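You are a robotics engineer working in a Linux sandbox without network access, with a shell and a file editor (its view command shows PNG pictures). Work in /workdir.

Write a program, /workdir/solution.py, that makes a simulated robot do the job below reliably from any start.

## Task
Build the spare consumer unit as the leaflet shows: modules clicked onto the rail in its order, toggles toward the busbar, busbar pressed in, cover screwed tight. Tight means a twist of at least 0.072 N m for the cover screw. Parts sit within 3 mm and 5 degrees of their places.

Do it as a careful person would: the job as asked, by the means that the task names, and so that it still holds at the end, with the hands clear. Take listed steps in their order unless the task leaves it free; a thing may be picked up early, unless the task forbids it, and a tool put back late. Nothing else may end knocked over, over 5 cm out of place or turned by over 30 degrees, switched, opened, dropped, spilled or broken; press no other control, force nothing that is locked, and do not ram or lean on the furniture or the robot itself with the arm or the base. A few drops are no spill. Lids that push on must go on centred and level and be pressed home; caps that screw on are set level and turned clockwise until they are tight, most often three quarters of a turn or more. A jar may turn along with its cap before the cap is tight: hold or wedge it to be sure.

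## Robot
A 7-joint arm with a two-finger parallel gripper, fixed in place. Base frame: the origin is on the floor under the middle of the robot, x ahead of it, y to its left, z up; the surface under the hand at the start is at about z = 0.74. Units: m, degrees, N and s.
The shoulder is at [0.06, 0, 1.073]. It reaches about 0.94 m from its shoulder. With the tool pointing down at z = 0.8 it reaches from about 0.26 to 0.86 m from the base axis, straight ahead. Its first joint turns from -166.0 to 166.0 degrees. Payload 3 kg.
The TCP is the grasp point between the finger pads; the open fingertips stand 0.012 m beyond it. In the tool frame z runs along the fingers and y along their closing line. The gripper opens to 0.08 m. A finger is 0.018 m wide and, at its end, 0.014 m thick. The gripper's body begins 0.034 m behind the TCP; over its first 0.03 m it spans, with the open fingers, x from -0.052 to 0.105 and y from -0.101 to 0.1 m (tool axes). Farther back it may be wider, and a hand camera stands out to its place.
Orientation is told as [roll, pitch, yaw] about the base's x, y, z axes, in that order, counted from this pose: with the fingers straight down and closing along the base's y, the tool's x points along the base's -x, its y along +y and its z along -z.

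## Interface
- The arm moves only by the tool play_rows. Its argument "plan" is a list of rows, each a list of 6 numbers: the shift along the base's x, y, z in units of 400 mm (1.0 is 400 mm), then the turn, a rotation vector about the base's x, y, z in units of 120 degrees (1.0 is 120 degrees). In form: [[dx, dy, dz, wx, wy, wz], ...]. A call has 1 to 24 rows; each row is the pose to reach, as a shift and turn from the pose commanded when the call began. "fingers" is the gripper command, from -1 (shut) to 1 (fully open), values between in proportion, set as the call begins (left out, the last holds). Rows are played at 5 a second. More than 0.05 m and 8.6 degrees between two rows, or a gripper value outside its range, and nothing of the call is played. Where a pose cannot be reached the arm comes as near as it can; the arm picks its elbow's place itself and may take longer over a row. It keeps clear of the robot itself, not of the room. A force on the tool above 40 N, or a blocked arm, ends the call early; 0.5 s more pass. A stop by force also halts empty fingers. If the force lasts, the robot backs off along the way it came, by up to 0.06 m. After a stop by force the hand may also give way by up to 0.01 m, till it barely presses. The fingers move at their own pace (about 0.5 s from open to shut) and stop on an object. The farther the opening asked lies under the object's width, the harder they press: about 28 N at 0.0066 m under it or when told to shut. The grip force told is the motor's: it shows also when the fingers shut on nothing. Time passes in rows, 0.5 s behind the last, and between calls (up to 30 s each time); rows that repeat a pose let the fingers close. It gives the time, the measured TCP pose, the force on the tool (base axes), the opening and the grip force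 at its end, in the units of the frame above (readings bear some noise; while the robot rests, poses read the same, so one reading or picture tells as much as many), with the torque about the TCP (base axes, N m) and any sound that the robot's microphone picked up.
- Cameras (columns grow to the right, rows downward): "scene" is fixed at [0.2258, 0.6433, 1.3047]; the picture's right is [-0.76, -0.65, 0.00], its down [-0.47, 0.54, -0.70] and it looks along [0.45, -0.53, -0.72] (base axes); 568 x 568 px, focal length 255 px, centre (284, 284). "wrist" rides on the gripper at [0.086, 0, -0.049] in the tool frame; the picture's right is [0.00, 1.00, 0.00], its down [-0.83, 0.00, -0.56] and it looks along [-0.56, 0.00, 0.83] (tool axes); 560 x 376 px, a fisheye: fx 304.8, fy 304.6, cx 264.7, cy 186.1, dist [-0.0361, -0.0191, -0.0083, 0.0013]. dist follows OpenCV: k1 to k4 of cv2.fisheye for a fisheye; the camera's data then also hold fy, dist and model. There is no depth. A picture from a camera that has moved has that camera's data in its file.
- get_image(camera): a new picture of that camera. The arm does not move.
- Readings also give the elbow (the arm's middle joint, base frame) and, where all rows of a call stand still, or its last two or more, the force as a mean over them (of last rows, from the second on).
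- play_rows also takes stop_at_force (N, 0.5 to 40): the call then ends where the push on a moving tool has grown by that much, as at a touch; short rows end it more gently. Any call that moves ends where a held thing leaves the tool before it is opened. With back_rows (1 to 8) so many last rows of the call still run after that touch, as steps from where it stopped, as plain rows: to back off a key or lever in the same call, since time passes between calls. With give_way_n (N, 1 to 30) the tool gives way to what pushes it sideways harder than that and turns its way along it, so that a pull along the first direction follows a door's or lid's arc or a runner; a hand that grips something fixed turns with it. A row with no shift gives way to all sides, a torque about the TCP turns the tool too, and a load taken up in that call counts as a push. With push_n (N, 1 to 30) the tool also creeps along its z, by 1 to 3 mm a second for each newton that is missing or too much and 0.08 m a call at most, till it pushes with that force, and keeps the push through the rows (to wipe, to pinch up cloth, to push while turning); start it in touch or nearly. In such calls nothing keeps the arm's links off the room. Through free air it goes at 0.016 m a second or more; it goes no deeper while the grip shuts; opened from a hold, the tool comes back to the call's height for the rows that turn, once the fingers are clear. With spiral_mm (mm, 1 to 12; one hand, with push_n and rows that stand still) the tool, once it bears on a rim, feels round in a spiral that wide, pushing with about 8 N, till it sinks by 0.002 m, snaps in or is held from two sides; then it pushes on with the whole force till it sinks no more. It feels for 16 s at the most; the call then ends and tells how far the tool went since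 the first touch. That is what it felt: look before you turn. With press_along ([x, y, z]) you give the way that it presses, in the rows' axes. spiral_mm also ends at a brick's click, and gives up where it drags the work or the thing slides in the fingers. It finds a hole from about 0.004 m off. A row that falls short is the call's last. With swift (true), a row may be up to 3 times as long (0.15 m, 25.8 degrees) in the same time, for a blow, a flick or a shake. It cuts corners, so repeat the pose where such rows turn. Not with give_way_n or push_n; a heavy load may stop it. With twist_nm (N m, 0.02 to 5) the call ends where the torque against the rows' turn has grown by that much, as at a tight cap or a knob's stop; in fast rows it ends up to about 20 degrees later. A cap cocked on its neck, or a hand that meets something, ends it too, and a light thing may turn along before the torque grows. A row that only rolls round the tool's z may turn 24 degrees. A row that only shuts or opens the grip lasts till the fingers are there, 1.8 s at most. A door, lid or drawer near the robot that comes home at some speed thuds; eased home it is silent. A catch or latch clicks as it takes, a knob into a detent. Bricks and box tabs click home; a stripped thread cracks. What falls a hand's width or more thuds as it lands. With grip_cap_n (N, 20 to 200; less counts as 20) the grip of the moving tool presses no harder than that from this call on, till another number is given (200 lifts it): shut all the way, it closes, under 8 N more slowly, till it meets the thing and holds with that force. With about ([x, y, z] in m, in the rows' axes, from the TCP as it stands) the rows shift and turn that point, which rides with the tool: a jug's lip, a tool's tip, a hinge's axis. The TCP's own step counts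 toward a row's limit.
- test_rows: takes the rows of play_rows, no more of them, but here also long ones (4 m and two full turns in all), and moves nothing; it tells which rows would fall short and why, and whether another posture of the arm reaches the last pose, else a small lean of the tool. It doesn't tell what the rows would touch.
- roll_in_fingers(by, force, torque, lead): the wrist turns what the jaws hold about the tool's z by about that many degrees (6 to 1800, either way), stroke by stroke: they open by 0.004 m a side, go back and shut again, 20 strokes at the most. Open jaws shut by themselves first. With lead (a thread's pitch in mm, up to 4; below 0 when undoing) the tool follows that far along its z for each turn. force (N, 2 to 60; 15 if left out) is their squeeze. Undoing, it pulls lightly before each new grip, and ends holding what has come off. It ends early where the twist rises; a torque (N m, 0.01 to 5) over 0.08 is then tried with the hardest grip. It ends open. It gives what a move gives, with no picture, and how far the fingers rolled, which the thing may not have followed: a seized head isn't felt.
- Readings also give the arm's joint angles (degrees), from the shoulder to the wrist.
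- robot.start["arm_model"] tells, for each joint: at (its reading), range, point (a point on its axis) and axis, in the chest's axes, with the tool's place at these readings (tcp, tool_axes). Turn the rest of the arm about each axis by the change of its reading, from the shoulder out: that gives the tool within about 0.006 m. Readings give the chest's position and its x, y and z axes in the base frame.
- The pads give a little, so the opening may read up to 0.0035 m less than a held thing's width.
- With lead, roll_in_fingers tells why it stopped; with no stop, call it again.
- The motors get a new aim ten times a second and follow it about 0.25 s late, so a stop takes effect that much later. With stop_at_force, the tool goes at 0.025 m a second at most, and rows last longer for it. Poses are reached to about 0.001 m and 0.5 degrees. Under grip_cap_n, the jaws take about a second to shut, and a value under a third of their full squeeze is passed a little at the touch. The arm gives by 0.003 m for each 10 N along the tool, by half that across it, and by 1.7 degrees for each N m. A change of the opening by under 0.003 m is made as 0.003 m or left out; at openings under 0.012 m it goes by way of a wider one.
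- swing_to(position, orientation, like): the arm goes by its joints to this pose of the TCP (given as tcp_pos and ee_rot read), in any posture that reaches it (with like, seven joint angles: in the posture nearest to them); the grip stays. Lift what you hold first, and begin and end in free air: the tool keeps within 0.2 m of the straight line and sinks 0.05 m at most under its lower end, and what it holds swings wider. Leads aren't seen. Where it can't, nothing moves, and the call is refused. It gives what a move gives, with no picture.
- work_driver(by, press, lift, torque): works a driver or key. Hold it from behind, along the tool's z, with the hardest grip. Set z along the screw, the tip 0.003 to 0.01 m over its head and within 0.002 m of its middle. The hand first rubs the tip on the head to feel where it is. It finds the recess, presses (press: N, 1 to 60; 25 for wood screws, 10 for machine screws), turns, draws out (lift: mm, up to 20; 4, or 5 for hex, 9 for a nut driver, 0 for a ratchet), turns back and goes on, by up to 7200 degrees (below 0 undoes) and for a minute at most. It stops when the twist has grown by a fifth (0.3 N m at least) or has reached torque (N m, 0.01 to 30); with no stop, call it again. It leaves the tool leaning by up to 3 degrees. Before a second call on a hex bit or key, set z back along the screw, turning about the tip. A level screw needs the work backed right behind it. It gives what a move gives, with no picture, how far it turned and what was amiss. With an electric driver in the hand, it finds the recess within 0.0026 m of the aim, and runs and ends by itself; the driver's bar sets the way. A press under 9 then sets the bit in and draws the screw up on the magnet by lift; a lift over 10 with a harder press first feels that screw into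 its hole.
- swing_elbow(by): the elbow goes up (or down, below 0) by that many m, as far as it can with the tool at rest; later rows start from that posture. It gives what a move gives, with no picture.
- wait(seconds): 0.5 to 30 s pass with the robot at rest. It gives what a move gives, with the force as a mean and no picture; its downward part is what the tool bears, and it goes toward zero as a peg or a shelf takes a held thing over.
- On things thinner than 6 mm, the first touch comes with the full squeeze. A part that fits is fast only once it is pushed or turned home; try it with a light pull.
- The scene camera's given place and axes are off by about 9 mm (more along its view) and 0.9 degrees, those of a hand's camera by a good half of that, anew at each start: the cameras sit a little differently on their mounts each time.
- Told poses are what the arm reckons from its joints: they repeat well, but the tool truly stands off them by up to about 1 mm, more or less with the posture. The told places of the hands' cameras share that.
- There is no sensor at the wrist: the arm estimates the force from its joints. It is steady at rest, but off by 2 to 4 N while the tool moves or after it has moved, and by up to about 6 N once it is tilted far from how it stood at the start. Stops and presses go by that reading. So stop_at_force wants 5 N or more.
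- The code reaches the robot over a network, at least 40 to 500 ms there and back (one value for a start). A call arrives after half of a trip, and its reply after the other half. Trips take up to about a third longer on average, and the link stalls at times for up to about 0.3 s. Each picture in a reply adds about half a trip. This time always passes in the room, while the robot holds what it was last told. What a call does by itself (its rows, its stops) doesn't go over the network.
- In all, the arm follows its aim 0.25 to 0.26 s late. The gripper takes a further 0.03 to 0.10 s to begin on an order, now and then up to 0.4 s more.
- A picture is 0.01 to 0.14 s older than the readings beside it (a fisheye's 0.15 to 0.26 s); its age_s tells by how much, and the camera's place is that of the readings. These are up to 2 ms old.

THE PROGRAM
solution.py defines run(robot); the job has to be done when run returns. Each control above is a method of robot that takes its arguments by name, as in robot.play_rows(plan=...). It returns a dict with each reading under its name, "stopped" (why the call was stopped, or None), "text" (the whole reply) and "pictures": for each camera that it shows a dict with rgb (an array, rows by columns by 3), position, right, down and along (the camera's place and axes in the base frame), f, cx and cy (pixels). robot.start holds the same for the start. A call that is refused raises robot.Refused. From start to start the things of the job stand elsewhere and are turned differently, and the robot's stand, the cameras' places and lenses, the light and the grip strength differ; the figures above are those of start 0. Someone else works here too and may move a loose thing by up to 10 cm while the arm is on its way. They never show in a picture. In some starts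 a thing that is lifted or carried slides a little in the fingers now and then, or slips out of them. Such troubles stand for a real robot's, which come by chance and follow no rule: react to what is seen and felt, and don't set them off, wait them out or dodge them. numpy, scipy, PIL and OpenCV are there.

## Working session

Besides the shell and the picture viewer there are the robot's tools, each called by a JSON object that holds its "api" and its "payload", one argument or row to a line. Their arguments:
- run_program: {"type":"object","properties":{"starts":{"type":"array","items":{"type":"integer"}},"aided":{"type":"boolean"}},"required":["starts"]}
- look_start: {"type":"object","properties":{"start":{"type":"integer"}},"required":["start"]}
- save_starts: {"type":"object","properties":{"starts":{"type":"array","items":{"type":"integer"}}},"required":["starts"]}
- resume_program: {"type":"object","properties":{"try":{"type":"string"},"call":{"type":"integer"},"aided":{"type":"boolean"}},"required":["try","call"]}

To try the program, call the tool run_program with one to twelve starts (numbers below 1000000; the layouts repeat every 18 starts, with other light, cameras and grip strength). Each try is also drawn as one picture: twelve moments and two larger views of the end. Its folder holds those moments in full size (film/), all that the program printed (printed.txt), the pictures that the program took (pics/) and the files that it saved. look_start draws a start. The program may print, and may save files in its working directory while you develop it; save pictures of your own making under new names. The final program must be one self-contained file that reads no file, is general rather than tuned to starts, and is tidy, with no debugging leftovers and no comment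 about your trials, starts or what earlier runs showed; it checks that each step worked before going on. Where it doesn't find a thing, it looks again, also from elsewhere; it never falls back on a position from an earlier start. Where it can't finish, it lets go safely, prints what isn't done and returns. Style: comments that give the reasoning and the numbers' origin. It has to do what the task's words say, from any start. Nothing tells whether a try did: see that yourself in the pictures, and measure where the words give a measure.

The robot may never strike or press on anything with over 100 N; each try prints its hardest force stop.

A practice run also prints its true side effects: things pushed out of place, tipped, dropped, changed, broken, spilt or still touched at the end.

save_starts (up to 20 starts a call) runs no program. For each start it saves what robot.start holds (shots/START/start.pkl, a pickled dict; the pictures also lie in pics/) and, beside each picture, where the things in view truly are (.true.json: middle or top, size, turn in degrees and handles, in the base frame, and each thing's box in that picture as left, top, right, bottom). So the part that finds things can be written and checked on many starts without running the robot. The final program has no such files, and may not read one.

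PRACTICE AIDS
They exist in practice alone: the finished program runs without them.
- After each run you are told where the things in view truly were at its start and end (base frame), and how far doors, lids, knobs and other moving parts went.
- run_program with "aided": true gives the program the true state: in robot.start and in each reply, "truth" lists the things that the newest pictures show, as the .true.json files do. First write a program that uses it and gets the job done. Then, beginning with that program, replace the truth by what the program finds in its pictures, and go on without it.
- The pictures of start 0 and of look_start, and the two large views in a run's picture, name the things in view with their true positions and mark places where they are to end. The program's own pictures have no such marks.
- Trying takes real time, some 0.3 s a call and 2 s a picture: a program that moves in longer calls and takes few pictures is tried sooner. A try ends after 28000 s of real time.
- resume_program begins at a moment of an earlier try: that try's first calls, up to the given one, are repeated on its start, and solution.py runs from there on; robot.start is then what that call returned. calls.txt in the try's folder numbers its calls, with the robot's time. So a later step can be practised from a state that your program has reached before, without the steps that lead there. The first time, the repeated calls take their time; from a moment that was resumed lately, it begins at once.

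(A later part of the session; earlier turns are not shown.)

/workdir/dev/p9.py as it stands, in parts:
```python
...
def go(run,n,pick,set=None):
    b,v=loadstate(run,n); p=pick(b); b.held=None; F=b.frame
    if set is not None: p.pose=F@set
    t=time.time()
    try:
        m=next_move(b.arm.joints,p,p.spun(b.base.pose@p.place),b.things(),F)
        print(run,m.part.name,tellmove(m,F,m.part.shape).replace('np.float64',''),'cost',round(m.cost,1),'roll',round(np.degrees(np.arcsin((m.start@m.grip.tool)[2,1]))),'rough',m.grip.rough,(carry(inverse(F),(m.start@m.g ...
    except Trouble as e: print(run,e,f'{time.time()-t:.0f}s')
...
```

```bash
cd /workdir; cat src/g_hand.py; cat src/b_arm.py
```

```text
# ---------------------------------------------------------------------------- taking and putting

TOUCH = 6        # N; the force reading drifts by up to 4 N while the arm moves
# How far a held thing may be off in the tool's frame: the pads centre it and square it up.
HELD = np.array([0.004, 0.0003, 0.004, 0.01, 0.1, 0.01])


def spots(reach_x, reach_y, step):
    """Offsets that fill an ellipse, from its middle outward."""
    offsets = grid(max(reach_x, reach_y), step)[:, :2]
    sizes = np.hypot(*(offsets / (reach_x, reach_y)).T)
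    return offsets[np.argsort(sizes, kind="stable")[:np.sum(sizes <= 1)]]


def squared_up(in_hand, planned):
    """A part's pose in the tool's frame once the pads have centred it and turned its faces
    parallel to them, which leaves only its shifts along them and its turn between them."""
    error = in_hand @ inverse(planned)
    return shift(error[0, 3], 0, error[2, 3]) @ turn(Y, np.degrees(rotation_between(planned, in_hand)[1])) @ planned


class Hand:
    """Takes parts, carries them and puts them down."""

    def __init__(self, bench):
        self.bench, self.arm = bench, bench.arm
        self.move, self.seen = None, None

    def tool_for(self, where):
        """The tool's pose that puts the held part there."""
        return where @ inverse(self.bench.in_hand)

    @property
    def held_pose(self):
        return self.arm.pose @ self.bench.in_hand

    def holds(self):
        """The pads give by up to 3.5 mm, also round a screw's shank."""
        grip = self.move.grip
        least = 1.5 * MM if grip.rough else grip.width - 3.5 * MM
        return least < self.arm.opening < grip.width + 2 * MM and self.arm.reply["finger_force"] > 5

    def check_hold(self):
        if not self.holds():
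            raise Trouble(f"the {self.bench.held.name} is not in the fingers")

    def feel(self, goal, force=TOUCH, step=0.003):
        """Goes toward a pose until the tool touches something; tells whether it did. The force
        reading may stop it in free air, so a stop counts only if 2 mm more won't move it."""
        arm, touched = self.arm, False
        way = unit(goal[:3, 3] - arm.aim[:3, 3])
        for _ in range(6):
            stopped = arm.play(arm.line(arm.aim, goal, step), stop_at_force=force)
            arm.aim = here = arm.pose
            if stopped:
                arm.play([pose(2 * MM * way) @ here] * 2)
                touched = (arm.pose - here)[:3, 3] @ way < 0.8 * MM
                arm.play([arm.pose])
            if self.bench.held:
                self.check_hold()
            if touched or not stopped or (goal - arm.pose)[:3, 3] @ way < 0:
                break
        return touched

    def rise(self, height):
        self.arm.move(shift(z=height) @ self.arm.aim, step=0.015)

    def fetch(self, part, park=False):
        """Ends with the part in a grip in which it can be mounted, or with park, leaves it on
        a free place instead."""
        bench, mover, views = self.bench, part, None
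        for _ in range(20):
            views = views or bench.locate(mover)
            anchor = bench.frame if part is bench.driver else bench.base.pose
            goals = [] if park else part.spun(anchor @ part.place)
            move = next_move(self.arm.joints, part, goals, bench.things(), bench.frame)
            if move.part is not mover:
                mover, views = move.part, None
            elif self.take(move, views):
                if move.final:
                    part.place = inverse(anchor) @ move.goal
                    return
                self.put(move.goal)
                if park and mover is part:
                    return
                mover, views = part, None
        raise Trouble(f"the {part.name} can't be brought into a good grip")

    def take(self, move, views):
        """Takes the part, unless a last look from just above shows that the plan is stale."""
        bench, arm, part, grip = self.bench, self.arm, move.part, move.grip
        part.pose, self.move = move.start, move
        arm.grip(grip.width + 2 * grip.room)
        try:
            bench.travel(shift(z=0.05) @ part.pose @ grip.tool)
            if forearm_room(arm.joints, Relief(bench.things(), bench.frame), [arm.reply["joint angles"]]) < 0.045:
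                raise NoWay("the forearm would come down on something")
        except NoWay:
            part.failures += [part.pose @ grip.tool] * 3
            return False
        if not bench.measure(part, views + [bench.snap()]):
            raise Trouble(f"the {part.name} has moved")
        moved, degrees = part.middle - carry(move.start, part.shape.middle), gap(part.pose, move.start)[1]
        if np.linalg.norm(moved) > 3 * MM or degrees > (10 if part.shape is SCREW else 4) and not grip.rough:
            return False
        if grip.rough:  # there is no room to go anywhere else
            part.pose = move.start
        self.lower_to(part, grip)
        if part.home is None:
            part.home = part.pose
        arm.grip(0)
        if not self.holds():
            raise Trouble(f"the fingers missed the {part.name}")
        bench.held, bench.in_hand = part, squared_up(inverse(arm.pose) @ part.pose, inverse(grip.tool))
        if not part.shape.round and not grip.rough:
            self.seen = self.sighting(bench.in_hand)
            if self.seen is None:
                self.let_go()
                raise Trouble(f"the {part.name} isn't in the fingers as planned")
        self.rise(0.03)
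        self.check_hold()
        return True

    def lower_to(self, part, grip):
        """Brings the open fingers down round a part. The pictures tell heights only to 1.5 mm,
        so fingers that are to come nearer to the ground than that feel for it."""
        bench, arm, tool = self.bench, self.arm, part.pose @ grip.tool
        spare = Relief(bench.things(part), bench.frame).clearance(tool, fingers(arm.opening), 0)[0]
        arm.move(shift(z=0.035) @ tool)
        near = spare < 1.5 * MM
        if self.feel(shift(z=0.005 * near) @ tool, TOUCH + 1, 0.005) \
                or near and self.feel(shift(z=-0.004) @ tool, TOUCH + 1, 0.0015):
            higher = arm.pose[2, 3] + min(spare, MM) - tool[2, 3]
            if higher > 3 * MM:
                raise Trouble(f"the fingers met something on their way to the {part.name}")
            if near:
                part.pose = shift(z=higher) @ part.pose
            tool = shift(z=higher) @ tool
        arm.settle(tool)

    def sighting(self, guess, view=None):
        """The held part's pose in the tool's frame as a picture shows it, or None."""
        bench = self.bench
        view, others, tool = view or bench.snap(), bench.things(), self.arm.pose
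        fits = []
        for tilt in (0, 0, -6, 6, -14, 14, -25, 25):
            trial = bench.held.placed(tool @ turn(Y, tilt) @ guess)
            if fits:  # it isn't where it was
                slide(trial, [view], others, grid(0.012, 0.001, tool[:3, 0], tool[:3, 2]))
            share = fit([trial], [view], others, (8, 6, 4, 3, 2, 2), HELD, tool[:3, :3])
            fits.append((share, inverse(tool) @ trial.pose))
            if fits[0][0] > 0.5:
                break
        merit, seen = max(fits, key=lambda f: f[0])
        self.merit = merit
        return seen if merit > 0.3 else None

    def inspect(self):
        """Looks whether the part has slid in the fingers, and gives the view. From so near, a fit
        is off by up to 2 mm along the line of sight, but by the same each time: its change counts."""
        bench = self.bench
        self.check_hold()
        view = bench.snap()
        if bench.held.shape.round or self.move.grip.rough:
            return view
        seen = self.sighting(self.seen, view)
        if seen is None:
            raise Trouble(f"it is unclear how the {bench.held.name} sits in the fingers")
        corners = np.array(list(itertools.product(*zip(bench.held.shape.low, bench.held.shape.high))))
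        self.slid = np.linalg.norm(carry(seen, corners) - carry(self.seen, corners), axis=1).mean()
        if self.slid > 1.5 * MM:
            bench.in_hand, self.seen = seen @ inverse(self.seen) @ bench.in_hand, seen
        return view

    def press(self, most):
        """Presses straight down from a touch until something snaps, then eases off. The arm
        springs sideways under load, so the aim gives way to the side force that this makes."""
        arm = self.arm
        snaps, zero = arm.heard["snap"], arm.force
        for depth in [4, 2.5] + [1.5] * 10:
            aside = np.clip((arm.force - zero)[:2], -5, 5) * 0.2 * MM
            arm.play([shift(*aside, -depth * MM) @ arm.aim] * 2)
            if arm.heard["snap"] > snaps or arm.force[2] > most:
                break
        arm.play([arm.pose] * 2)
        return arm.heard["snap"] > snaps

    def touch(self, point, yaw):
        """Feels for a point from above with the shut fingers; gives how much higher it is."""
        tool = tool_pose(point + FINGERTIP * Z, yaw)
        self.arm.grip(0)
        self.bench.travel(shift(z=0.015) @ tool)
        self.feel(shift(z=-0.008) @ tool, step=0.002)
        return self.arm.pose[2, 3] - tool[2, 3]

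    def poke(self, point, yaw, most):
        """Presses on a point from above with the shut fingers."""
        if self.touch(point, yaw) > -5 * MM:
            self.press(most)
        self.rise(0.02)

    def let_go(self):
        part = self.bench.held
        part.pose = self.held_pose
        self.arm.grip(self.move.grip.width + 2 * self.move.grip.room)
        self.bench.held = None
        self.rise(0.05)

    def put(self, where, inspect=True):
        """Sets the held part down on a free place."""
        self.bench.travel(shift(z=0.03) @ self.tool_for(where), spare=0.02 * self.move.grip.rough)
        if inspect:
            self.inspect()
        tool = self.tool_for(where)
        self.arm.move(shift(z=0.028) @ tool)
        self.feel(shift(z=-0.015 if self.move.grip.rough else -0.005) @ tool)
        self.let_go()

    def set_down_here(self):
        arm = self.arm
        arm.aim = arm.pose
        if self.bench.held and self.holds():
            self.feel(shift(z=self.bench.frame[2, 3] + BENCH - arm.pose[2, 3]) @ arm.pose, step=0.005)
            self.let_go()

    def free(self):
        """After trouble: ends with empty fingers well above the bench. A part that is still
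        held is set down; one that has slipped out is looked for."""
        bench, arm, move = self.bench, self.arm, self.move
        arm.play([arm.pose] * 2)
        arm.aim = arm.pose
        if move:
            move.part.failures.append((move.goal if bench.held and self.holds() else move.start) @ move.grip.tool)
        if bench.held and self.holds():
            planner = Planner(arm.joints, bench.held, bench.things(), bench.frame)
            places = [move.start] + planner.free_places()
            try:
                self.put(places[planner.costs(places, [move.grip]).argmin()], inspect=False)
            except Trouble:
                self.set_down_here()
        lost, last_seen = bench.held, bench.held and bench.held.placed(self.held_pose).middle
        bench.held = self.move = None
        if arm.opening > 2 * MM and arm.reply["finger_force"] > 5:  # they have shut on something unplanned
            arm.grip(arm.opening + 0.008)
        if bench.frame is not None:
            arm.play(arm.line(arm.aim, shift(z=max(0, bench.frame[2, 3] + 0.14 - arm.aim[2, 3])) @ arm.aim, 0.015))
            arm.aim = arm.pose
        if lost:
            bench.search(lost, last_seen)
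# ---------------------------------------------------------------------------- the arm

def read_pose(reply):
    rotation = Rotation.from_euler("xyz", reply["ee_rot"], degrees=True).as_matrix()
    return pose(reply["tcp_pos"], rotation) @ FINGERS_DOWN


HARD = 8  # degrees left to a joint's limit


class Joints:
    """The arm's kinematics from robot.start, to tell beforehand which poses it can reach."""

    def __init__(self, start):
        model = start["arm_model"]
        chest = pose(start["chest position"], np.transpose(start["chest axes"]))
        self.zero = np.radians(model["at"])
        self.axes = unit(np.array(model["axis"]) @ chest[:3, :3].T)
        self.points = carry(chest, model["point"])
        self.tool = chest @ pose(model["tcp"], np.transpose(model["tool_axes"]))
        self.limits = np.array(model["range"], float)
        # The elbow is straight at 27 degrees, where the arm is singular; stay short of that.
        self.limits[3, 0] = 32
        self.limits[2] = (-100, 100)  # the elbow stays up

    def forward(self, angles):
        """For rows of joint angles (radians): the tool's poses, the joints' axes and points."""
        frame = np.tile(np.eye(4), (len(angles), 1, 1))
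        axes, points = [], []
        for axis, point, angle in zip(self.axes, self.points, (angles - self.zero).T):
            axes.append(frame[:, :3, :3] @ axis)
            points.append(frame[:, :3, :3] @ point + frame[:, :3, 3])
            step = np.tile(np.eye(4), (len(angles), 1, 1))
            step[:, :3, :3] = Rotation.from_rotvec(angle[:, None] * axis).as_matrix()
            step[:, :3, 3] = point - step[:, :3, :3] @ point
            frame = frame @ step
        return frame @ self.tool, np.stack(axes, 1), np.stack(points, 1)

    def roll_for(self, goal):
        """The last joint's angle if the arm stood in one upright plane (degrees)."""
        middle = self.limits[6].mean()
        return middle + wrap(bearing(goal[:3, 3] - self.points[0]) - tool_yaw(goal) - middle)

    def solve(self, goals):
        """Elbow-up postures (degrees) for tool poses, and each one's ease: the degrees that
        are left to the nearest joint limit, or -1 where the pose is out of reach."""
        goals = np.array(goals).reshape(-1, 4, 4)
        angles, ease = self._solve(goals, 0, np.array([1, 1, 0.1, 1, 1, 1, 1]))
        ease = np.minimum(ease, np.maximum(110 - np.abs(angles[:, 4]), HARD))
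        # Where the upright plane won't do, the arm swings its elbow out and bends or flips its
        # wrist. That works, but is never counted as easy.
        for swung in ((0, 0, 0, 0, 0, -50, 0), *((-80 * s, 20, 80 * s, 40, -115 * s, 0, 80 * s) for s in BOTH)):
            hard = np.flatnonzero(ease < HARD)
            if len(hard):
                other, other_ease = self._solve(goals[hard], swung, np.ones(7))
                other_ease = np.minimum(other_ease, HARD)
                better = other_ease > ease[hard]
                angles[hard[better]], ease[hard[better]] = other[better], other_ease[better]
        return angles, ease

    def _solve(self, goals, swung, freedom):
        q = np.radians(np.add(swung, [[bearing(g[:3, 3] - self.points[0]), 30, 0, 100, 0, 50, self.roll_for(g)]
                                      for g in goals]))
        low, high = np.radians(self.limits).T
        for _ in range(25):
            tools, axes, points = self.forward(q)
            twist = Rotation.from_matrix(goals[:, :3, :3] @ tools[:, :3, :3].transpose(0, 2, 1))
            miss = np.hstack([goals[:, :3, 3] - tools[:, :3, 3], 0.3 * twist.as_rotvec()])
            jacobian = np.concatenate([np.cross(axes, tools[:, None, :3, 3] - points), 0.3 * axes], 2)
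            jacobian *= freedom[:, None]
            gram = jacobian.transpose(0, 2, 1) @ jacobian + 3e-4 * np.eye(6)
            step = (jacobian @ np.linalg.solve(gram, miss[..., None]))[..., 0] * freedom
            q = np.clip(q + step / np.maximum(1, np.abs(step).max(1, keepdims=True) / 0.4), low, high)
        ease = np.degrees(np.minimum(q - low, high - q).min(1))
        return np.degrees(q), np.where(np.linalg.norm(miss, axis=1) < 1.5 * MM, ease, -1.0)


class Arm:
    """Moves in straight lines. Rows count from the commanded pose, which the robot doesn't
    tell: aim keeps track of it, and is set anew from the reading wherever nothing pushes."""

    def __init__(self, robot):
        self.robot = robot
        self.joints = Joints(robot.start)
        self.heard = collections.Counter()
        self._note(robot.start)
        self.aim = self.pose

    def _note(self, reply):
        self.reply = reply
        self.pose = read_pose(reply)
        self.opening = reply["gripper_width"]
        self.force = np.array(reply.get("mean force", reply["force"]), float)
        self.listen(reply)
        return reply

    def listen(self, reply):
        self.heard.update({sound: str(reply.get("heard", "")).count(sound) for sound in ("snap", "pop")})
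        return reply

    @property
    def catches(self):
        """How many push fits hold: each snaps as it takes and pops as it lets go."""
        return self.heard["snap"] - self.heard["pop"]

    def _send(self, control, **arguments):
        try:
            return self._note(getattr(self.robot, control)(**arguments))
        except self.robot.Refused as refusal:
            raise NoWay(str(refusal)) from refusal

    def lift_elbow(self):
        self._send("swing_elbow", by=0.3)
        self.aim = self.pose

    def _rows(self, goals):
        rows, last = [], np.zeros(3)
        for goal in goals:  # a turn that has passed 180 degrees goes on the same way
            near = rotation_between(self.aim, goal)
            last = min(near, near - 2 * np.pi * unit(near), key=lambda v: np.linalg.norm(v - last))
            rows.append([*((goal[:3, 3] - self.aim[:3, 3]) / 0.4), *(np.degrees(last) / 120)])
        return rows

    def reaches(self, goals):
        try:
            return "every row is in reach" in self.listen(self.robot.test_rows(plan=self._rows(goals)))["text"]
        except self.robot.Refused:
            return False

    def play(self, goals, **options):
        """Plays poses as rows; gives the reason if the robot stopped before the last."""
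        for first in range(0, len(goals), 24):
            part = goals[first:first + 24]
            stopped = self._send("play_rows", plan=self._rows(part), **options)["stopped"]
            self.aim = self.pose if stopped else part[-1]
            if stopped:
                return stopped
        return None

    @staticmethod
    def line(start, goal, step, swing=8.0):
        metres, degrees = gap(start, goal)
        count = max(1, int(np.ceil(max(metres / step, degrees / swing))))
        return [blend(start, goal, (k + 1) / count) for k in range(count)]

    def move(self, *goals, step=0.04, swing=8.0, **options):
        """Through free air, by way of the given poses. Anything in the way is trouble."""
        rows = []
        for goal in goals:
            rows += self.line(rows[-1] if rows else self.aim, goal, step, swing)
        stopped = self.play(rows + rows[-1:], **options)
        self.aim = self.pose
        metres, degrees = gap(self.pose, goals[-1])
        if stopped or metres > 5 * MM or degrees > 3:
            raise Trouble(stopped or f"the arm fell {metres / MM:.0f} mm and {degrees:.0f} degrees short")

    def settle(self, goal, **options):
        """A move, with what is left of the arm's 1 mm of tracking error taken out."""
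        self.move(goal, **options)
        for _ in range(2):
            metres, degrees = gap(self.pose, goal)
            if metres > 0.35 * MM or degrees > 0.25:
                self.move(goal)

    def grip(self, opening):
        """Sets the fingers; a row that stands still lasts until they are there."""
        for _ in range(3):  # the jolt of meeting a fixed thing may halt them
            if not self.play([self.aim] * 2, fingers=float(np.clip(opening / 0.04 - 1, -1, 1))):
                break

    def route(self, goal, height, other_way=False, drawn_in=False):
        """Poses that lead up to a height, across, and down to the goal. The hand goes round
        the robot, and turns the way that should keep its last joint inside its range. Far out,
        a leaning hand can't turn; drawn in, it turns upright and within 0.55 m."""
        a, b = first, last = [shift(z=max(0, height - m[2, 3])) @ m for m in (self.aim, goal)]
        if drawn_in:
            a, b = (tool_pose((*(m[:2, 3] * min(1, 0.55 / np.hypot(*m[:2, 3]))), m[2, 3]), tool_yaw(m)) for m in (a, b))
        azimuths = [bearing(m[:3, 3] - self.joints.points[0]) for m in (a, b)]
        spin = (azimuths[1] - azimuths[0]) - (self.joints.roll_for(b) - self.reply["joint angles"][6])
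        spin += wrap(tool_yaw(b) - tool_yaw(a) - spin)
        spin -= 360 * np.sign(spin) * other_way
        unspun = pose(b[:3, 3], turn(Z, -spin)[:3, :3] @ b[:3, :3])
        count = max(1, int(np.ceil(max(abs(spin), abs(azimuths[1] - azimuths[0])) / 20)))
        across = []
        for part in np.arange(1, count + 1) / count:
            m = blend(a, unspun, part)
            radius = np.interp(part, (0, 1), [np.hypot(*p[:2, 3]) for p in (a, b)])
            at = (*(unit(m[:2, 3]) * max(np.hypot(*m[:2, 3]), min(radius, 0.5))), m[2, 3])
            across.append(pose(at, turn(Z, spin * part)[:3, :3] @ m[:3, :3]))
        return [first, a, *across, last, goal] if drawn_in else [first, *across, goal]
```

```bash
cd /workdir; for r in 38 57 60; do echo == $r; tail -n 28 runs/036_start$r/log.txt | sed 's/np.float64//g' | grep -v -E "sighting|  measure" | cut -c1-210; done
```

```text
== 38
[1330s v154] move busbar (-209.6,277.3,6.5) up[-0.79, -0.01, 0.62] yaw-89.5 (-221.3,277.1,19.7) y-180 p37 -> (-35.4,9.3,54.7) up[-0.0, -0.0, 1.0] yaw-0.0 (-38.6,9.3,72.1) y-0 p-15 w28 cost 8.0 FINAL
[1341s v154]     posture [77.0, 24.0, 23.0, 132.0, -92.0, 36.0, -46.0]
[1341s v155] take False w 0.0399
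[1341s v155] move busbar (-209.0,276.9,4.5) up[-0.9, 0.01, 0.43] yaw-89.9 (-217.1,277.0,21.4) y0 p-15 -> (-35.4,9.3,54.7) up[-0.0, -0.0, 1.0] yaw-0.0 (-47.1,9.3,69.3) y180 p50 w28 cost 9.0 FINAL
[1352s v156] take False w 0.0399
[1352s v156] mount_busbar TROUBLE the busbar can't be brought into a good grip
[1352s v156] Traceback (most recent call last):
  File "solution.py", line 2678, in _b
    try: _build(j)
         ~~~~~~^^^
  File "solution.py", line 2533, in build
    self.attempt(self.mount_busbar)
    ~~~~~~~~~~~~^^^^^^^^^^^^^^^^^^^
  File "solution.py", line 2332, in attempt
    return step(*arguments)
  File "solution.py", line 2600, in g
    try: r = f(*a, **k)
             ~^^^^^^^^^
  File "solution.py", line 2415, in mount_busbar
    hand.fetch(busbar)
    ~~~~~~~~~~^^^^^^^^
  File "solution.py", line 1946, in fetch
    raise Trouble(f"the {part.name} can't be brought into a good grip")
<run_path>.Trouble: the busbar can't be brought into a good grip

[1354s v156] freed
== 57
[1036s v92] freed
[1038s v93] next_move TROUBLE there is no way to take the busbar
[1038s v93] mount_busbar TROUBLE there is no way to take the busbar
[1038s v93] Traceback (most recent call last):
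  File "solution.py", line 2678, in _b
    try: _build(j)
         ~~~~~~^^^
  File "solution.py", line 2533, in build
    self.attempt(self.mount_busbar)
    ~~~~~~~~~~~~^^^^^^^^^^^^^^^^^^^
  File "solution.py", line 2332, in attempt
    return step(*arguments)
  File "solution.py", line 2600, in g
    try: r = f(*a, **k)
             ~^^^^^^^^^
  File "solution.py", line 2415, in mount_busbar
    hand.fetch(busbar)
    ~~~~~~~~~~^^^^^^^^
  File "solution.py", line 1935, in fetch
    move = next_move(self.arm.joints, part, goals, bench.things(), bench.frame)
  File "solution.py", line 2600, in g
    try: r = f(*a, **k)
             ~^^^^^^^^^
  File "solution.py", line 1531, in next_move
    raise Trouble(f"there is no way to take the {part.name}")
<run_path>.Trouble: there is no way to take the busbar

[1071s v93] freed
== 60
[990s v93] mount_busbar TROUBLE the arm fell 24 mm and 0 degrees short
[990s v93] Traceback (most recent call last):
  File "solution.py", line 2678, in _b
    try: _build(j)
         ~~~~~~^^^
  File "solution.py", line 2533, in build
    self.attempt(self.mount_busbar)
    ~~~~~~~~~~~~^^^^^^^^^^^^^^^^^^^
  File "solution.py", line 2332, in attempt
    return step(*arguments)
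  File "solution.py", line 2600, in g
    try: r = f(*a, **k)
             ~^^^^^^^^^
  File "solution.py", line 2421, in mount_busbar
    arm.settle(self.tool(x, 0, 12))
    ~~~~~~~~~~^^^^^^^^^^^^^^^^^^^^^
  File "solution.py", line 474, in settle
    self.move(goal, **options)
    ~~~~~~~~~^^^^^^^^^^^^^^^^^
  File "solution.py", line 2600, in g
    try: r = f(*a, **k)
             ~^^^^^^^^^
  File "solution.py", line 470, in move
    raise Trouble(stopped or f"the arm fell {metres / MM:.0f} mm and {degrees:.0f} degrees short")
<run_path>.Trouble: the arm fell 24 mm and 0 degrees short

[1003s v93]   feel True (-150.8,307.4,2.7) up[-1.0, -0.0, -0.0] yaw59.8 F [-2.6  1.   2.8]
[1008s v93] freed
```

```bash
cd /workdir; for r in 38; do echo == $r; grep -n busbar runs/036_start$r/log.txt | head -3 | cut -c1-100;  W=230 ./lg 036_start$r 900 1400 "sighting|  measure|XXXX" | grep -v "^ \|^<\|^$" | head -70; done
```

```text
== 38
12:[66s v19] find busbar 0.43 (-202.5,276.6,1.3) up[-0.7, 0.01, 0.72] yaw0.1
116:[421s v60] gone ['busbar']
118:[421s v60] find busbar 0.25 (-199.1,276.6,2.2) up[-1.0, -0.01, -0.07] yaw-90.1
[909s v112]     posture [73.0, 25.0, 26.0, 131.0, -91.0, 37.0, -48.0]
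[909s v113] take False w 0.0399
[909s v113] move busbar (-208.9,277.1,4.8) up[-0.9, 0.01, 0.43] yaw-89.9 (-217.0,277.2,21.7) y0 p-14 -> (-35.4,9.3,54.7) yaw-0.0 (-47.1,9.3,69.3) y180 p50 w28 cost 9.0 FINAL
[919s v114] take False w 0.0399
[919s v114] move busbar (-209.3,277.0,6.4) up[0.78, 0.0, 0.63] yaw90.4 (-220.8,276.9,19.9) y-180 p36 -> (-35.4,9.3,54.7) yaw180.0 (-38.6,9.3,72.1) y-0 p-15 w28 cost 5.8 FINAL
[930s v114]     posture [73.0, 25.0, 26.0, 132.0, -91.0, 37.0, -48.0]
[930s v115] take False w 0.0399
[930s v115] move busbar (-208.9,276.7,4.9) up[-0.91, 0.01, 0.42] yaw-89.9 (-217.1,276.8,21.7) y0 p-15 -> (-35.4,9.3,54.7) yaw-0.0 (-47.1,9.3,69.3) y180 p50 w28 cost 9.0 FINAL
[941s v116] take False w 0.0399
[941s v116] move busbar (-209.3,276.9,6.0) up[-0.78, -0.0, 0.62] yaw-89.6 (-220.9,276.8,19.3) y-180 p37 -> (-35.4,9.3,54.7) yaw-0.0 (-38.6,9.3,72.1) y-0 p-15 w28 cost 5.9 FINAL
[952s v116]     posture [74.0, 25.0, 26.0, 132.0, -93.0, 38.0, -46.0]
[952s v117] take False w 0.0399
[952s v117] move busbar (-208.9,277.0,4.9) up[-0.9, -0.0, 0.44] yaw-89.8 (-216.9,276.9,21.9) y0 p-14 -> (-35.4,9.3,54.7) yaw-0.0 (-47.1,9.3,69.3) y180 p50 w28 cost 9.0 FINAL
[962s v118] take False w 0.0399
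[962s v118] move busbar (-209.4,277.1,6.5) up[-0.78, -0.0, 0.63] yaw-89.6 (-220.9,277.0,19.9) y-180 p36 -> (-35.4,9.3,54.7) yaw-0.0 (-38.6,9.3,72.1) y-0 p-15 w28 cost 5.8 FINAL
[973s v118]     posture [73.0, 25.0, 26.0, 132.0, -92.0, 37.0, -47.0]
[973s v119] take False w 0.0399
[973s v119] move busbar (-209.0,277.0,5.2) up[-0.9, 0.0, 0.44] yaw-89.9 (-217.0,277.0,22.1) y0 p-14 -> (-35.4,9.3,54.7) yaw-0.0 (-47.1,9.3,69.3) y180 p50 w28 cost 9.0 FINAL
[984s v120] take False w 0.0399
[984s v120] move busbar (-209.4,277.1,6.6) up[-0.78, -0.0, 0.63] yaw-89.6 (-220.9,277.0,19.9) y-180 p36 -> (-35.4,9.3,54.7) yaw-0.0 (-38.6,9.3,72.1) y-0 p-15 w28 cost 5.8 FINAL
[995s v120]     posture [75.0, 24.0, 24.0, 132.0, -92.0, 37.0, -47.0]
[995s v121] take False w 0.0399
[995s v121] move busbar (-209.1,276.9,5.4) up[-0.9, 0.0, 0.44] yaw-89.9 (-216.9,276.9,22.3) y0 p-14 -> (-35.4,9.3,54.7) yaw-0.0 (-47.1,9.3,69.3) y180 p50 w28 cost 9.0 FINAL
[1006s v122] take False w 0.0399
[1006s v122] move busbar (-209.4,277.1,6.7) up[0.78, 0.0, 0.63] yaw90.4 (-220.9,277.0,20.1) y-180 p36 -> (-35.4,9.3,54.7) yaw180.0 (-38.6,9.3,72.1) y-0 p-15 w28 cost 5.7 FINAL
[1016s v122]     posture [74.0, 24.0, 25.0, 132.0, -92.0, 36.0, -48.0]
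[1016s v123] take False w 0.0399
[1016s v123] move busbar (-209.0,276.9,5.3) up[-0.9, 0.01, 0.43] yaw-89.9 (-217.1,277.0,22.2) y0 p-14 -> (-35.4,9.3,54.7) yaw-0.0 (-47.1,9.3,69.3) y180 p50 w28 cost 9.0 FINAL
[1027s v124] take False w 0.0399
[1027s v124] move busbar (-209.3,277.0,6.2) up[-0.78, -0.0, 0.63] yaw-89.6 (-220.8,276.9,19.6) y-180 p36 -> (-35.4,9.3,54.7) yaw-0.0 (-38.6,9.3,72.1) y-0 p-15 w28 cost 5.8 FINAL
[1037s v124]     posture [74.0, 25.0, 26.0, 132.0, -92.0, 36.0, -47.0]
[1037s v125] take False w 0.0399
[1037s v125] move busbar (-208.9,276.9,5.0) up[-0.9, 0.01, 0.43] yaw-89.9 (-217.0,277.0,21.9) y0 p-14 -> (-35.4,9.3,54.7) yaw-0.0 (-47.1,9.3,69.3) y180 p50 w28 cost 9.0 FINAL
[1048s v126] take False w 0.0399
[1048s v126] move busbar (-209.2,277.0,6.1) up[-0.77, 0.0, 0.63] yaw-89.6 (-220.7,276.9,19.6) y-180 p36 -> (-35.4,9.3,54.7) yaw-0.0 (-38.6,9.3,72.1) y-0 p-15 w28 cost 5.7 FINAL
[1059s v126]     posture [74.0, 24.0, 25.0, 132.0, -91.0, 36.0, -48.0]
[1059s v127] take False w 0.0399
[1059s v127] move busbar (-208.9,276.8,4.7) up[-0.9, -0.0, 0.44] yaw-89.8 (-216.9,276.7,21.6) y0 p-14 -> (-35.4,9.3,54.7) yaw-0.0 (-47.1,9.3,69.3) y180 p50 w28 cost 9.0 FINAL
[1069s v128] take False w 0.0399
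[1069s v128] move busbar (-209.2,277.1,6.0) up[-0.78, -0.0, 0.63] yaw-89.6 (-220.8,277.0,19.4) y-180 p36 -> (-35.4,9.3,54.7) yaw-0.0 (-38.6,9.3,72.1) y-0 p-15 w28 cost 5.8 FINAL
[1080s v128]     posture [74.0, 25.0, 25.0, 131.0, -91.0, 37.0, -48.0]
[1080s v129] take False w 0.0399
[1080s v129] move busbar (-209.0,277.1,5.2) up[-0.9, 0.0, 0.44] yaw-89.9 (-217.0,277.1,22.1) y0 p-14 -> (-35.4,9.3,54.7) yaw-0.0 (-47.1,9.3,69.3) y180 p50 w28 cost 9.0 FINAL
[1091s v130] take False w 0.0399
[1091s v130] move busbar (-209.3,277.1,6.4) up[-0.77, -0.0, 0.64] yaw-89.6 (-220.7,277.0,20.0) y-180 p35 -> (-35.4,9.3,54.7) yaw-0.0 (-38.6,9.3,72.1) y-0 p-15 w28 cost 5.7 FINAL
[1102s v130]     posture [74.0, 24.0, 24.0, 132.0, -90.0, 36.0, -48.0]
[1102s v131] take False w 0.0399
[1102s v131] mount_busbar TROUBLE the busbar can't be brought into a good grip
[1105s v131] freed
[1110s v132] move busbar (-208.9,277.0,4.9) up[-0.91, 0.0, 0.42] yaw-89.9 (-217.1,277.0,21.7) y0 p-15 -> (-35.4,9.3,54.7) yaw-0.0 (-47.1,9.3,69.3) y180 p50 w28 cost 9.0 FINAL
[1116s v133] take False w 0.0399
[1116s v133] move busbar (-209.4,277.1,6.6) up[-0.78, -0.0, 0.62] yaw-89.5 (-221.1,277.0,19.9) y-180 p37 -> (-35.4,9.3,54.7) yaw-0.0 (-38.6,9.3,72.1) y-0 p-15 w28 cost 7.9 FINAL
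[1127s v133]     posture [76.0, 24.0, 24.0, 132.0, -92.0, 36.0, -46.0]
[1127s v134] take False w 0.0399
[1127s v134] move busbar (-209.0,277.0,5.1) up[-0.9, 0.01, 0.44] yaw-89.9 (-223.3,277.1,15.6) y-180 p49 -> (-35.4,9.3,54.7) yaw-0.0 (-38.6,9.3,72.1) y-0 p-15 w28 cost 4.9 FINAL
[1132s v134]     posture [82.0, 26.0, 23.0, 132.0, -102.0, 50.0, -34.0]
[1135s v135]   feel False (-223.8,278.3,15.7) y-180 p49 F [ 1.3 -2.1  1.8]
[1137s v135]   lowered (-209.0,277.9,5.5) up[-0.9, -0.0, 0.43] yaw-89.9 (-223.1,277.6,15.9) y-180 p49
[1138s v135] take TROUBLE the fingers missed the busbar
[1138s v135] mount_busbar TROUBLE the fingers missed the busbar
[1141s v135] freed
[1147s v136] move busbar (-209.0,277.9,5.5) up[-0.9, -0.0, 0.43] yaw-89.9 (-217.1,277.8,22.3) y0 p-14 -> (-35.4,9.3,54.7) yaw-0.0 (-47.1,9.3,69.3) y180 p50 w28 cost 9.0 FINAL
[1153s v137] take False w 0.0399
[1153s v137] move busbar (-209.6,277.2,6.7) up[0.78, 0.0, 0.63] yaw90.4 (-221.1,277.1,20.1) y-180 p36 -> (-35.4,9.3,54.7) yaw180.0 (-38.6,9.3,72.1) y-0 p-15 w28 cost 7.7 FINAL
[1164s v137]     posture [75.0, 24.0, 24.0, 132.0, -91.0, 36.0, -48.0]
[1164s v138] take False w 0.0399
[1164s v138] move busbar (-209.0,277.0,4.8) up[-0.9, 0.0, 0.43] yaw-89.9 (-217.2,277.0,21.6) y0 p-15 -> (-35.4,9.3,54.7) yaw-0.0 (-47.1,9.3,69.3) y180 p50 w28 cost 9.0 FINAL
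[1174s v139] take False w 0.0399
[1174s v139] move busbar (-209.6,277.2,6.5) up[-0.78, -0.0, 0.63] yaw-89.6 (-221.1,277.1,19.9) y-180 p36 -> (-35.4,9.3,54.7) yaw-0.0 (-38.6,9.3,72.1) y-0 p-15 w28 cost 7.8 FINAL
[1185s v139]     posture [76.0, 24.0, 24.0, 131.0, -90.0, 36.0, -48.0]
```

```bash
cd /workdir; cat src/i_job.py; cat dev/hooks.py
```

```text
# ---------------------------------------------------------------------------- the job

TRIES = 6


class Job:
    """The leaflet's steps."""

    def __init__(self, hand):
        self.hand, self.bench, self.arm = hand, hand.bench, hand.arm
        self.driver, self.miscount = Screwdriver(hand), 0

    def tool(self, x=0.0, y=0.0, z=0.0):
        """The tool's pose that holds the part so many mm off its place."""
        return self.hand.tool_for(self.bench.base.pose @ pose(np.array([x, y, z]) * MM) @ self.bench.held.place)

    def height(self):
        """How many mm over its place the held part is."""
        return (self.arm.pose[2, 3] - self.tool()[2, 3]) / MM

    def hover(self, *offset):
        """Carries the part over its place, and looks how it sits and where the unit is."""
        self.bench.travel(self.tool(*offset))
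        self.bench.align(self.hand.inspect())

    def leave(self):
        """Lets go of a part that is in its place."""
        part = self.bench.held
        self.hand.let_go()
        part.pose, part.mounted = self.bench.base.pose @ part.place, True

    def attempt(self, step, *arguments):
        """Tries a step until it has worked; after trouble the hand is freed and looks anew."""
        for count in range(1, TRIES + 1):
            try:
                if count > 1:
                    self.recover()
                return step(*arguments)
            except Trouble:
                if count == TRIES:
                    raise

    def recover(self):
        """Ends with empty fingers, well above the bench."""
        hand, arm = self.hand, self.arm
        if self.driver.in_use and hand.holds():
            arm.aim = arm.pose
            self.driver.withdraw(0.025)
            self.driver.put_back()
        self.driver.in_use = False
        hand.free()

    def rescue(self, screw, coming):
        """A screw that lies where the coming parts would keep the hand out is moved first."""
        hand, bench = self.hand, self.bench

        def cost(things):
            planner = Planner(self.arm.joints, screw, things, bench.frame)
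            regular = planner.costs(screw.spun(screw.pose)).min()
            pinch = regular > 4 and planner.pinch()
            return min(regular, pinch.cost) if pinch else regular

        if screw.pose is None:
            try:
                bench.search(screw, bench.at())
            except Trouble:  # it may come to light once more parts are gone
                return
        for _ in range(3):
            fixed = [thing for thing in bench.things() if not isinstance(thing, Part) or thing.mounted]
            later = cost(fixed + [part.placed(bench.base.pose @ part.place) for part in coming])
            if later < 4 or later < cost(bench.things(screw)):
                return
            hand.fetch(screw, park=True)

    def mount_module(self, module):
        hand, bench, arm = self.hand, self.bench, self.arm
        hand.fetch(module)
        # Brushing a neighbour pops it off the rail. So where there is room the module comes down
        # 3 mm beside it, closes up just above the rail's end stops, and tries from the far side inward.
        later = bench.modules[bench.modules.index(module) + 1:]
        beside, first = (3, 0.4) if not later else (0, 0) if later[0].mounted else (3, 1)
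        self.hover(0, beside, 80)
        arm.move(self.tool(0, beside, 78))
        if hand.feel(self.tool(0, beside, 14), step=0.005):
            raise Trouble(f"the {module.name} met something on its way to the rail")
        for x, y in ((0, 0), (0, -0.6), (-1, 0), (1, 0), (0, -1.2), (0, 0.8), (-1, -0.8), (1, -0.8), (-2, 0), (2, 0)):
            arm.settle(self.tool(x + 0.5, first + y, 13))
            hand.feel(self.tool(x + 0.5, first + y, -3), step=0.002)
            if self.height() < 3.5 and hand.press(30):
                return self.leave()
        raise Trouble(f"the {module.name} doesn't click onto the rail")

    def check_catches(self):
        """Counts by ear whether all that has clicked still holds. A module that has popped off
        is pressed on again; one that has left its place counts as loose again."""
        bench = self.bench

        def mounted():
            return [part for part in (*bench.modules, bench.busbar) if part.mounted]

        def missing():
            return len(mounted()) - self.arm.catches - self.miscount

        if missing() > 0 and not bench.busbar.mounted:
            views = [bench.look(bench.base.middle, 0.24, bench.heading + yaw, 62) for yaw in (-30, 40)]
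            bench.align(views[-1])
            for module in mounted():
                trial = module.placed(module.pose)
                merit = fit([trial], views, bench.things(module), (6, 4, 3, 2, 1.5))
                metres, degrees = gap(trial.pose, module.pose)
                if metres > 3.5 * MM or degrees > 5 or merit * colour_match(trial, views, bench.things(module)) < 0.15:
                    module.pose, module.mounted = trial.pose, False
        for module in reversed(bench.modules):
            if module.mounted and missing() > 0:
                # Clear of the toggle; the shut fingers are 18 mm wide along the rail.
                self.hand.poke(carry(module.pose, (0.009, 0, 0.068)), bench.heading + 90, 24)
        self.miscount += missing()

    def mount_busbar(self):
        hand, bench, arm, busbar = self.hand, self.bench, self.arm, self.bench.busbar
        hand.fetch(busbar)
        self.hover(0, 0, 42)
        if hand.feel(self.tool(0, 0, 13), step=0.004):
            raise Trouble("the busbar met something on its way to the modules")
        # The prongs have 0.7 mm to spare in the modules' slot, and are 8.8 mm long.
        for x in (0, -0.8, 0.8, -1.6, 1.6, -2.4, 2.4, -3.2, 3.2):
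            arm.settle(self.tool(x, 0, 12))
            hand.feel(self.tool(x, 0, -2), step=0.002)
            if self.height() < 6:
                break
        else:
            raise Trouble("the busbar's prongs don't find their slot")
        snaps = arm.heard["snap"]
        self.leave()
        hand.poke(carry(busbar.pose, (0, 0, 0.0258)), bench.heading, 35)
        if arm.heard["snap"] == snaps:
            busbar.mounted = False
            raise Trouble("the busbar doesn't snap in")

    def mount_cover(self):
        hand, bench, arm = self.hand, self.bench, self.arm
        # The cover in the hand will hide the base.
        bench.align(bench.look(bench.base.middle, 0.25, bench.heading + 45, 75))
        hand.fetch(bench.cover)
        bench.travel(self.tool(0, 0, 58))
        hand.inspect()
        arm.move(self.tool(0, 0, 56))
        hand.feel(self.tool(0, 0, 10), step=0.004)
        for x, y in spots(2, 2, 0.7):
            arm.settle(self.tool(x, y, max(9, self.height() + 2)))
            hand.feel(self.tool(x, y, -4), step=0.002)
            if self.height() < 3:
                hand.press(15)
                return self.leave()
        raise Trouble("the cover doesn't go on")

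    def peck(self, about, reach, lift):
        """Pecks with the held screw round a spot (mm off its place) till it sinks in; gives where.
        Held by a corner of the fingers, it would be turned aside if it were dragged."""
        hand, arm, level = self.hand, self.arm, self.height()
        # The pads centre it, so it is the less sure along them.
        along = bearing(np.cross(self.tool()[:3, 1] @ self.bench.base.pose[:3, :3], Z))
        for spot in spots(*reach):
            x, y = about + carry(turn(Z, along), (*spot, 0))[:2]
            over, down = (self.tool(x, y, level + z) for z in (lift, -1.6))
            arm.play([shift(z=over[2, 3] - arm.aim[2, 3]) @ arm.aim] * 2 + [over] * 3 + [down] * 2)
            hand.check_hold()
            if self.height() < level - 0.8:
                hand.feel(self.tool(x, y, -4), step=0.002)
                if self.height() < level - 2:
                    return np.array([x, y])
        raise Trouble("the screw doesn't find its hole")

    def insert(self, screw):
        """The cover's hole leaves a screw 0.5 mm, and the post's under it less."""
        hand, arm = self.hand, self.arm
        hand.fetch(screw)
        self.hover(0, 0, 50)
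        arm.move(self.tool(7, 0, 13), step=0.02)
        hand.feel(self.tool(7, 0, 0), step=0.002)
        level = self.height()  # with its tip on the cover: 5 as planned
        if not 2.5 < level < 9:
            raise Trouble("the screw doesn't sit in the fingers as planned")
        spot = self.peck(np.zeros(2), (3.6, 1.5, 0.7), 2.5)
        if self.height() > level - 4.7:  # it stands on the post's rim, 3 mm down
            self.peck(spot, (2.1, 1.1, 0.5), 1.5)
        hand.rise(0.5 * MM)
        self.leave()

    def set_screw(self, screw):
        """Stands a screw in its hole, and looks that it does. It drops until its thread meets
        the post's, with the head's top 8.5 mm over the cover; tight, that is 4 mm."""
        bench = self.bench
        if not screw.mounted:
            self.insert(screw)
        hole = carry(bench.base.pose, (0, screw.place[1, 3], PLATE))
        merit, where, _ = bench.examine(hole + 0.005 * Z)
        if merit > screw.least_merit:
            standing = where[2, 2] > 0.98 and np.linalg.norm((where[:3, 3] - hole)[:2]) < 4 * MM
            height = where[2, 3] - hole[2] if standing else np.inf
        else:  # the pictures leave it open
            where, height = None, 0.0085 + self.hand.touch(hole + 0.0085 * Z, bench.heading + 90)
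            self.hand.rise(0.04)
        screw.mounted = bool(0.0025 < height < 0.0115)
        screw.pose = pose(hole + np.clip(height, 0.004, 0.0085) * Z) if screw.mounted else where
        if not screw.mounted:
            raise Trouble("the screw doesn't stand in its hole")

    def tighten(self, screw):
        if not self.driver.in_use:
            if self.bench.driver.home is not None:  # a go that failed may have upset the screw
                self.attempt(self.set_screw, screw)
            self.driver.take()
        self.driver.tighten(screw)

    def return_driver(self):
        """Puts the driver back, and looks that it lies where it lay."""
        for _ in range(3):
            if self.driver.in_use:
                self.driver.put_back()
            self.bench.locate(self.bench.driver)
            if self.driver.is_home():
                return
            self.driver.take()
        raise Trouble("the screwdriver doesn't stay in its place")

    def build(self):
        bench = self.bench
        self.attempt(bench.get_to_know)
        for screw in bench.screws:
            self.attempt(self.rescue, screw, bench.modules)
        for _ in range(2 * len(bench.modules)):
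            loose = [module for module in bench.modules if not module.mounted]
            if loose:
                self.attempt(self.mount_module, loose[0])
                self.attempt(self.check_catches)
        if not all(module.mounted for module in bench.modules):
            raise Trouble("the modules don't stay on the rail")
        self.attempt(self.mount_busbar)
        self.attempt(self.check_catches)
        for screw in bench.screws:
            self.attempt(self.rescue, screw, [bench.cover])
        self.attempt(self.mount_cover)
        for step, screw in itertools.product((self.set_screw, self.tighten), bench.screws):
            self.attempt(step, screw)
        self.attempt(self.return_driver)

    def give_up(self):
        """Lets go in the usual way if that works, and else on whatever is under the hand."""
        for way in (self.recover, self.hand.free, self.hand.set_down_here):
                return way()
            self.arm.aim = self.arm.pose

    def undone(self):
        bench = self.bench
        parts = (*bench.modules, bench.busbar, bench.cover, *bench.screws)
        return [f"{part.name} not mounted" for part in parts if not part.mounted] \
            + [f"{screw.name} not tight" for screw in bench.screws if screw.mounted and not screw.tight] \
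            + ["screwdriver not put back"] * (bench.driver.home is not None and not self.driver.is_home())


# ---- development hooks
import pickle, time
_count = [0]
_B = [None]
def _saving_snap(self):
    _B[0] = self
    r = self.arm.listen(self.arm.robot.get_image(camera="wrist")); picture = r["pictures"]["wrist"]
    if r.get('heard'): log('heard in get_image', r['heard'])
    _count[0] += 1
    p = {k: v for k, v in picture.items() if k != 'rgb'}
    p['jpg'] = cv2.imencode('.jpg', np.asarray(picture['rgb']), [cv2.IMWRITE_JPEG_QUALITY, 98, cv2.IMWRITE_JPEG_SAMPLING_FACTOR, cv2.IMWRITE_JPEG_SAMPLING_FACTOR_444])[1]
    pickle.dump(dict(pic=p, tool=self.arm.pose, opening=self.arm.opening, mount=self.mount.error, white=self.mount.white, base=self.base.pose,
                     clock=self.arm.reply['clock'], leaflet=self.leaflet.pose, board=self.board.pose,
                     held=self.held and (self.loose + self.screws).index(self.held), in_hand=self.in_hand,
                     things=[(t.name, t.pose, t.mounted) for t in self.loose + self.screws]), open(f'v{_count[0]:03d}.pkl', 'wb'))
    view = View(picture, self.arm.pose, self.arm.opening, self.mount); view.number = _count[0]
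    return view
Bench.snap = _saving_snap
_logf = open('log.txt', 'w')
def log(*a):
    b = _B[0]
    print(f"[{b.arm.reply['clock']:.0f}s v{_count[0]}]" if b else '', *a, file=_logf, flush=True)
def tell(p, shape=None):
    if p is None: return 'none'
    l = inverse(_B[0].frame) @ p; m = (carry(l, shape.middle) if shape else l[:3, 3]) * 1000
    return f"({m[0]:.1f},{m[1]:.1f},{m[2]:.1f}) up{np.round(l[2,:3],2).tolist()} yaw{bearing(l[:3,0] if abs(l[2,0])<.7 else l[:3,1]):.1f}"
def telltool(p):
    t = inverse(_B[0].frame) @ p
    return f"({t[0,3]*1e3:.1f},{t[1,3]*1e3:.1f},{t[2,3]*1e3:.1f}) y{wrap(tool_yaw(t)):.0f} p{np.degrees(np.arcsin(t[2,0])):.0f}"
def wrapf(owner, name, after):
    f = getattr(owner, name) if owner else globals()[name]
    def g(*a, **k):
        try: r = f(*a, **k)
        except Trouble as e:
            log(name, 'TROUBLE', e); raise
        try: after(r, *a, **{n: v for n, v in k.items() if n != 'spare'})
        except Exception as e: log('HOOK', name, repr(e))
        return r
    setattr(owner, name, g) if owner else globals().__setitem__(name, g)
def _mv(m, *a):
    log('move', m.part.name, tell(m.start, m.part.shape), telltool(m.start @ m.grip.tool), '->', tell(m.goal, m.part.shape), telltool(m.goal @ m.grip.tool), f'w{m.grip.width*1e3:.0f} cost {m.cost:.1f}', 'FINAL' * m.final)
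wrapf(None, 'next_move', _mv)
wrapf(None, 'find', lambda r, t, *a: log('find', t.name, round(r[0], 2), tell(r[1], t.shape)))
_measure = measure
def measure(t, views, *a):
    r = _measure(t, views, *a)
    if len(views) <= 2 and (len(views) == 2 or r < 0.3): log('  measure', t.name, len(views), round(r, 2), tell(t.pose, t.shape))
    return r
wrapf(Bench, 'review', lambda r, *a: r and log('gone', [t.name for t in r]))
wrapf(Hand, 'take', lambda r, h, *a: log('take', r, 'w', h.arm.opening))
wrapf(Hand, 'feel', lambda r, h, *a, **k: log('  feel', r, tell(h.held_pose) if h.bench.held else telltool(h.arm.pose), 'F', h.arm.force))
_inspect = Hand.inspect
def _ins(h, *a, **k):
    old = h.bench.in_hand
    try: return _inspect(h, *a, **k)
    finally:
        d = h.bench.in_hand @ inverse(old)
        log('inspect', round(getattr(h, 'merit', 0), 2), 'slid', round(getattr(h,'slid',0)*1e3,1), np.round(d[:3, 3] * 1e3, 1), np.round(np.degrees(rotation_between(old, h.bench.in_hand)), 1))
Hand.inspect = _ins
def _play(r, arm, *a, **k):
    extra = [l for l in arm.reply['text'].split('\n') if not l.startswith(('clock','tcp_pos','ee_rot','force:','ft_torque','gripper_width','finger_force','joint','elbow','chest','mean force')) and 'as much as was asked' not in l and not l.startswith('stops so far')]
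    if extra: log('    !', ' / '.join(extra)[:300], 'F', arm.force, 'w', arm.opening, 'q', arm.reply['joint angles'] if 'snap' not in extra[0] else '')
wrapf(Arm, 'play', _play)
wrapf(Arm, 'lift_elbow', _play)
wrapf(Arm, 'move', lambda *a, **k: None)
wrapf(Hand, 'sighting', lambda r, h, *g: r is not None and log('  sighting', round(h.merit, 2), np.round((r @ inverse(h.bench.in_hand))[:3, 3] * 1e3, 1), np.round(np.degrees(rotation_between(h.bench.in_hand, r)), 1)))
wrapf(Hand, 'press', lambda r, h, *a: log('  press', r, tell(h.held_pose) if h.bench.held else telltool(h.arm.pose), 'F', h.arm.force))
def resume(robot, run, n):
    """state of an earlier try at its picture n"""
    start = robot.start
    robot.start = {**pickle.load(open(f"/workdir/shots/{int(run.split('start')[1]) % 18}/start.pkl", 'rb'))}
    arm = Arm(robot); b = Bench(arm); robot.start = start; arm._note(start); arm.aim = arm.pose
    d = pickle.load(open(f'/workdir/runs/{run}/v{n:03d}.pkl', 'rb'))
    b.mount.error = d['mount']; b.mount.white = d['white']; b.base.pose = d['base']; b.board.pose = d.get('board', d['base']); b.leaflet.pose = d['leaflet']
    for t, (nm, p, m) in zip(b.loose + b.screws, d['things']): t.pose, t.mounted = p, m
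    _B[0] = b
    return arm, b, Hand(b)
def _reaches(self, goals):
    try: t = self.robot.test_rows(plan=self._rows(goals))["text"]
    except self.robot.Refused as e: t = 'refused ' + str(e)
    if 'every row is in reach' not in t: log('    test', telltool(goals[-1]), t[:200].replace('\n', ' / '), np.round(self.reply['joint angles']).tolist())
    return 'every row is in reach' in t
Arm.reaches = _reaches
wrapf(Hand, 'free', lambda *a: log('freed'))
wrapf(Bench, 'travel', lambda r, b, *a: (abs(b.arm.reply['joint angles'][4]) > 90 or abs(b.arm.reply['joint angles'][2]) > 60) and log('    posture', np.round(b.arm.reply['joint angles']).tolist()))
for _n in ('mount_module', 'mount_busbar', 'mount_cover', 'set_screw'): wrapf(Job, _n, lambda r, j, *a, n=_n: log('DONE', n, *[t.name for t in a], 'catches', j.arm.catches))
for _n in ('rescue', 'check_catches'): wrapf(Job, _n, lambda *a: None)
wrapf(CloseUps, 'screw', lambda r, c: log('  screw', len(c.patches), round(r[0], 2), tell(r[1], SCREW)))
wrapf(Bench, 'align', lambda r, b, v: log('  align', tell(b.base.pose)))
wrapf(Hand, 'touch', lambda r, *a: log('  touch', round(r * 1e3, 1)))
wrapf(Hand, 'lower_to', lambda r, h, p, g: log('  lowered', tell(p.pose, p.shape), telltool(h.arm.pose)))
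_height = Job.height
def _h(j):
    r = _height(j)
    if j.bench.held.shape is SCREW: log('    tip', (carry(inverse(j.bench.base.pose) @ j.hand.held_pose, (0, 0, -.018)) * 1e3).round(1), j.arm.force, j.arm.opening)
    return r
Job.height = _h
wrapf(None, 'find_tip', lambda r, *a: log('  tip', round(r[0], 2), (r[1] * 1e3).round(1)))
wrapf(Screwdriver, 'land', lambda r, s, screw, *a: log('  land', r, 'expected', round((screw.pose[2,3]-s.level-RECESS) * 1e3, 2), 'is', round(s.height() * 1e3, 2), (np.array(a)*1e3).round(1)))
def _roll(r, s, angles, **k):
    if angles[-1]: log('    roll', round(angles[-1]), r, 'h', round(s.height() * 1e3, 2), 'T', s.arm.reply['ft_torque'][2], 'F', s.arm.force[2], 'w', s.arm.opening, 'q7', s.arm.reply['joint angles'][6], 'lag', round(wrap(tool_yaw(s.arm.pose) - tool_yaw(s.arm.aim)), 1))
wrapf(Screwdriver, 'roll', _roll)
for _n in ('take', 'put_back', 'tighten', 'pivot'): wrapf(Screwdriver, _n, lambda r, s, *a, n=_n: log('DONE driver', n, s.arm.opening, telltool(s.arm.pose)))
wrapf(Screwdriver, 'gauge', lambda *a: None)
wrapf(Screwdriver, 'withdraw', lambda *a: None)
wrapf(Job, 'recover', lambda *a: None)
wrapf(Job, 'return_driver', lambda r, j: log('DONE return', tell(j.bench.driver.pose, DRIVER), 'home', tell(j.bench.driver.home, DRIVER)))
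import traceback
_build = Job.build
def _b(j):
    try: _build(j)
    except Exception:
        log(traceback.format_exc()); raise
    finally: print('clock', round(j.arm.reply['clock']), 'cpu', round(time.process_time()), 'heard', dict(j.arm.heard))
Job.build = _b
wrapf(Job, 'peck', lambda r, j, *a: log('  peck', r.round(1), a[1]))
wrapf(Job, 'insert', lambda *a: None)
```

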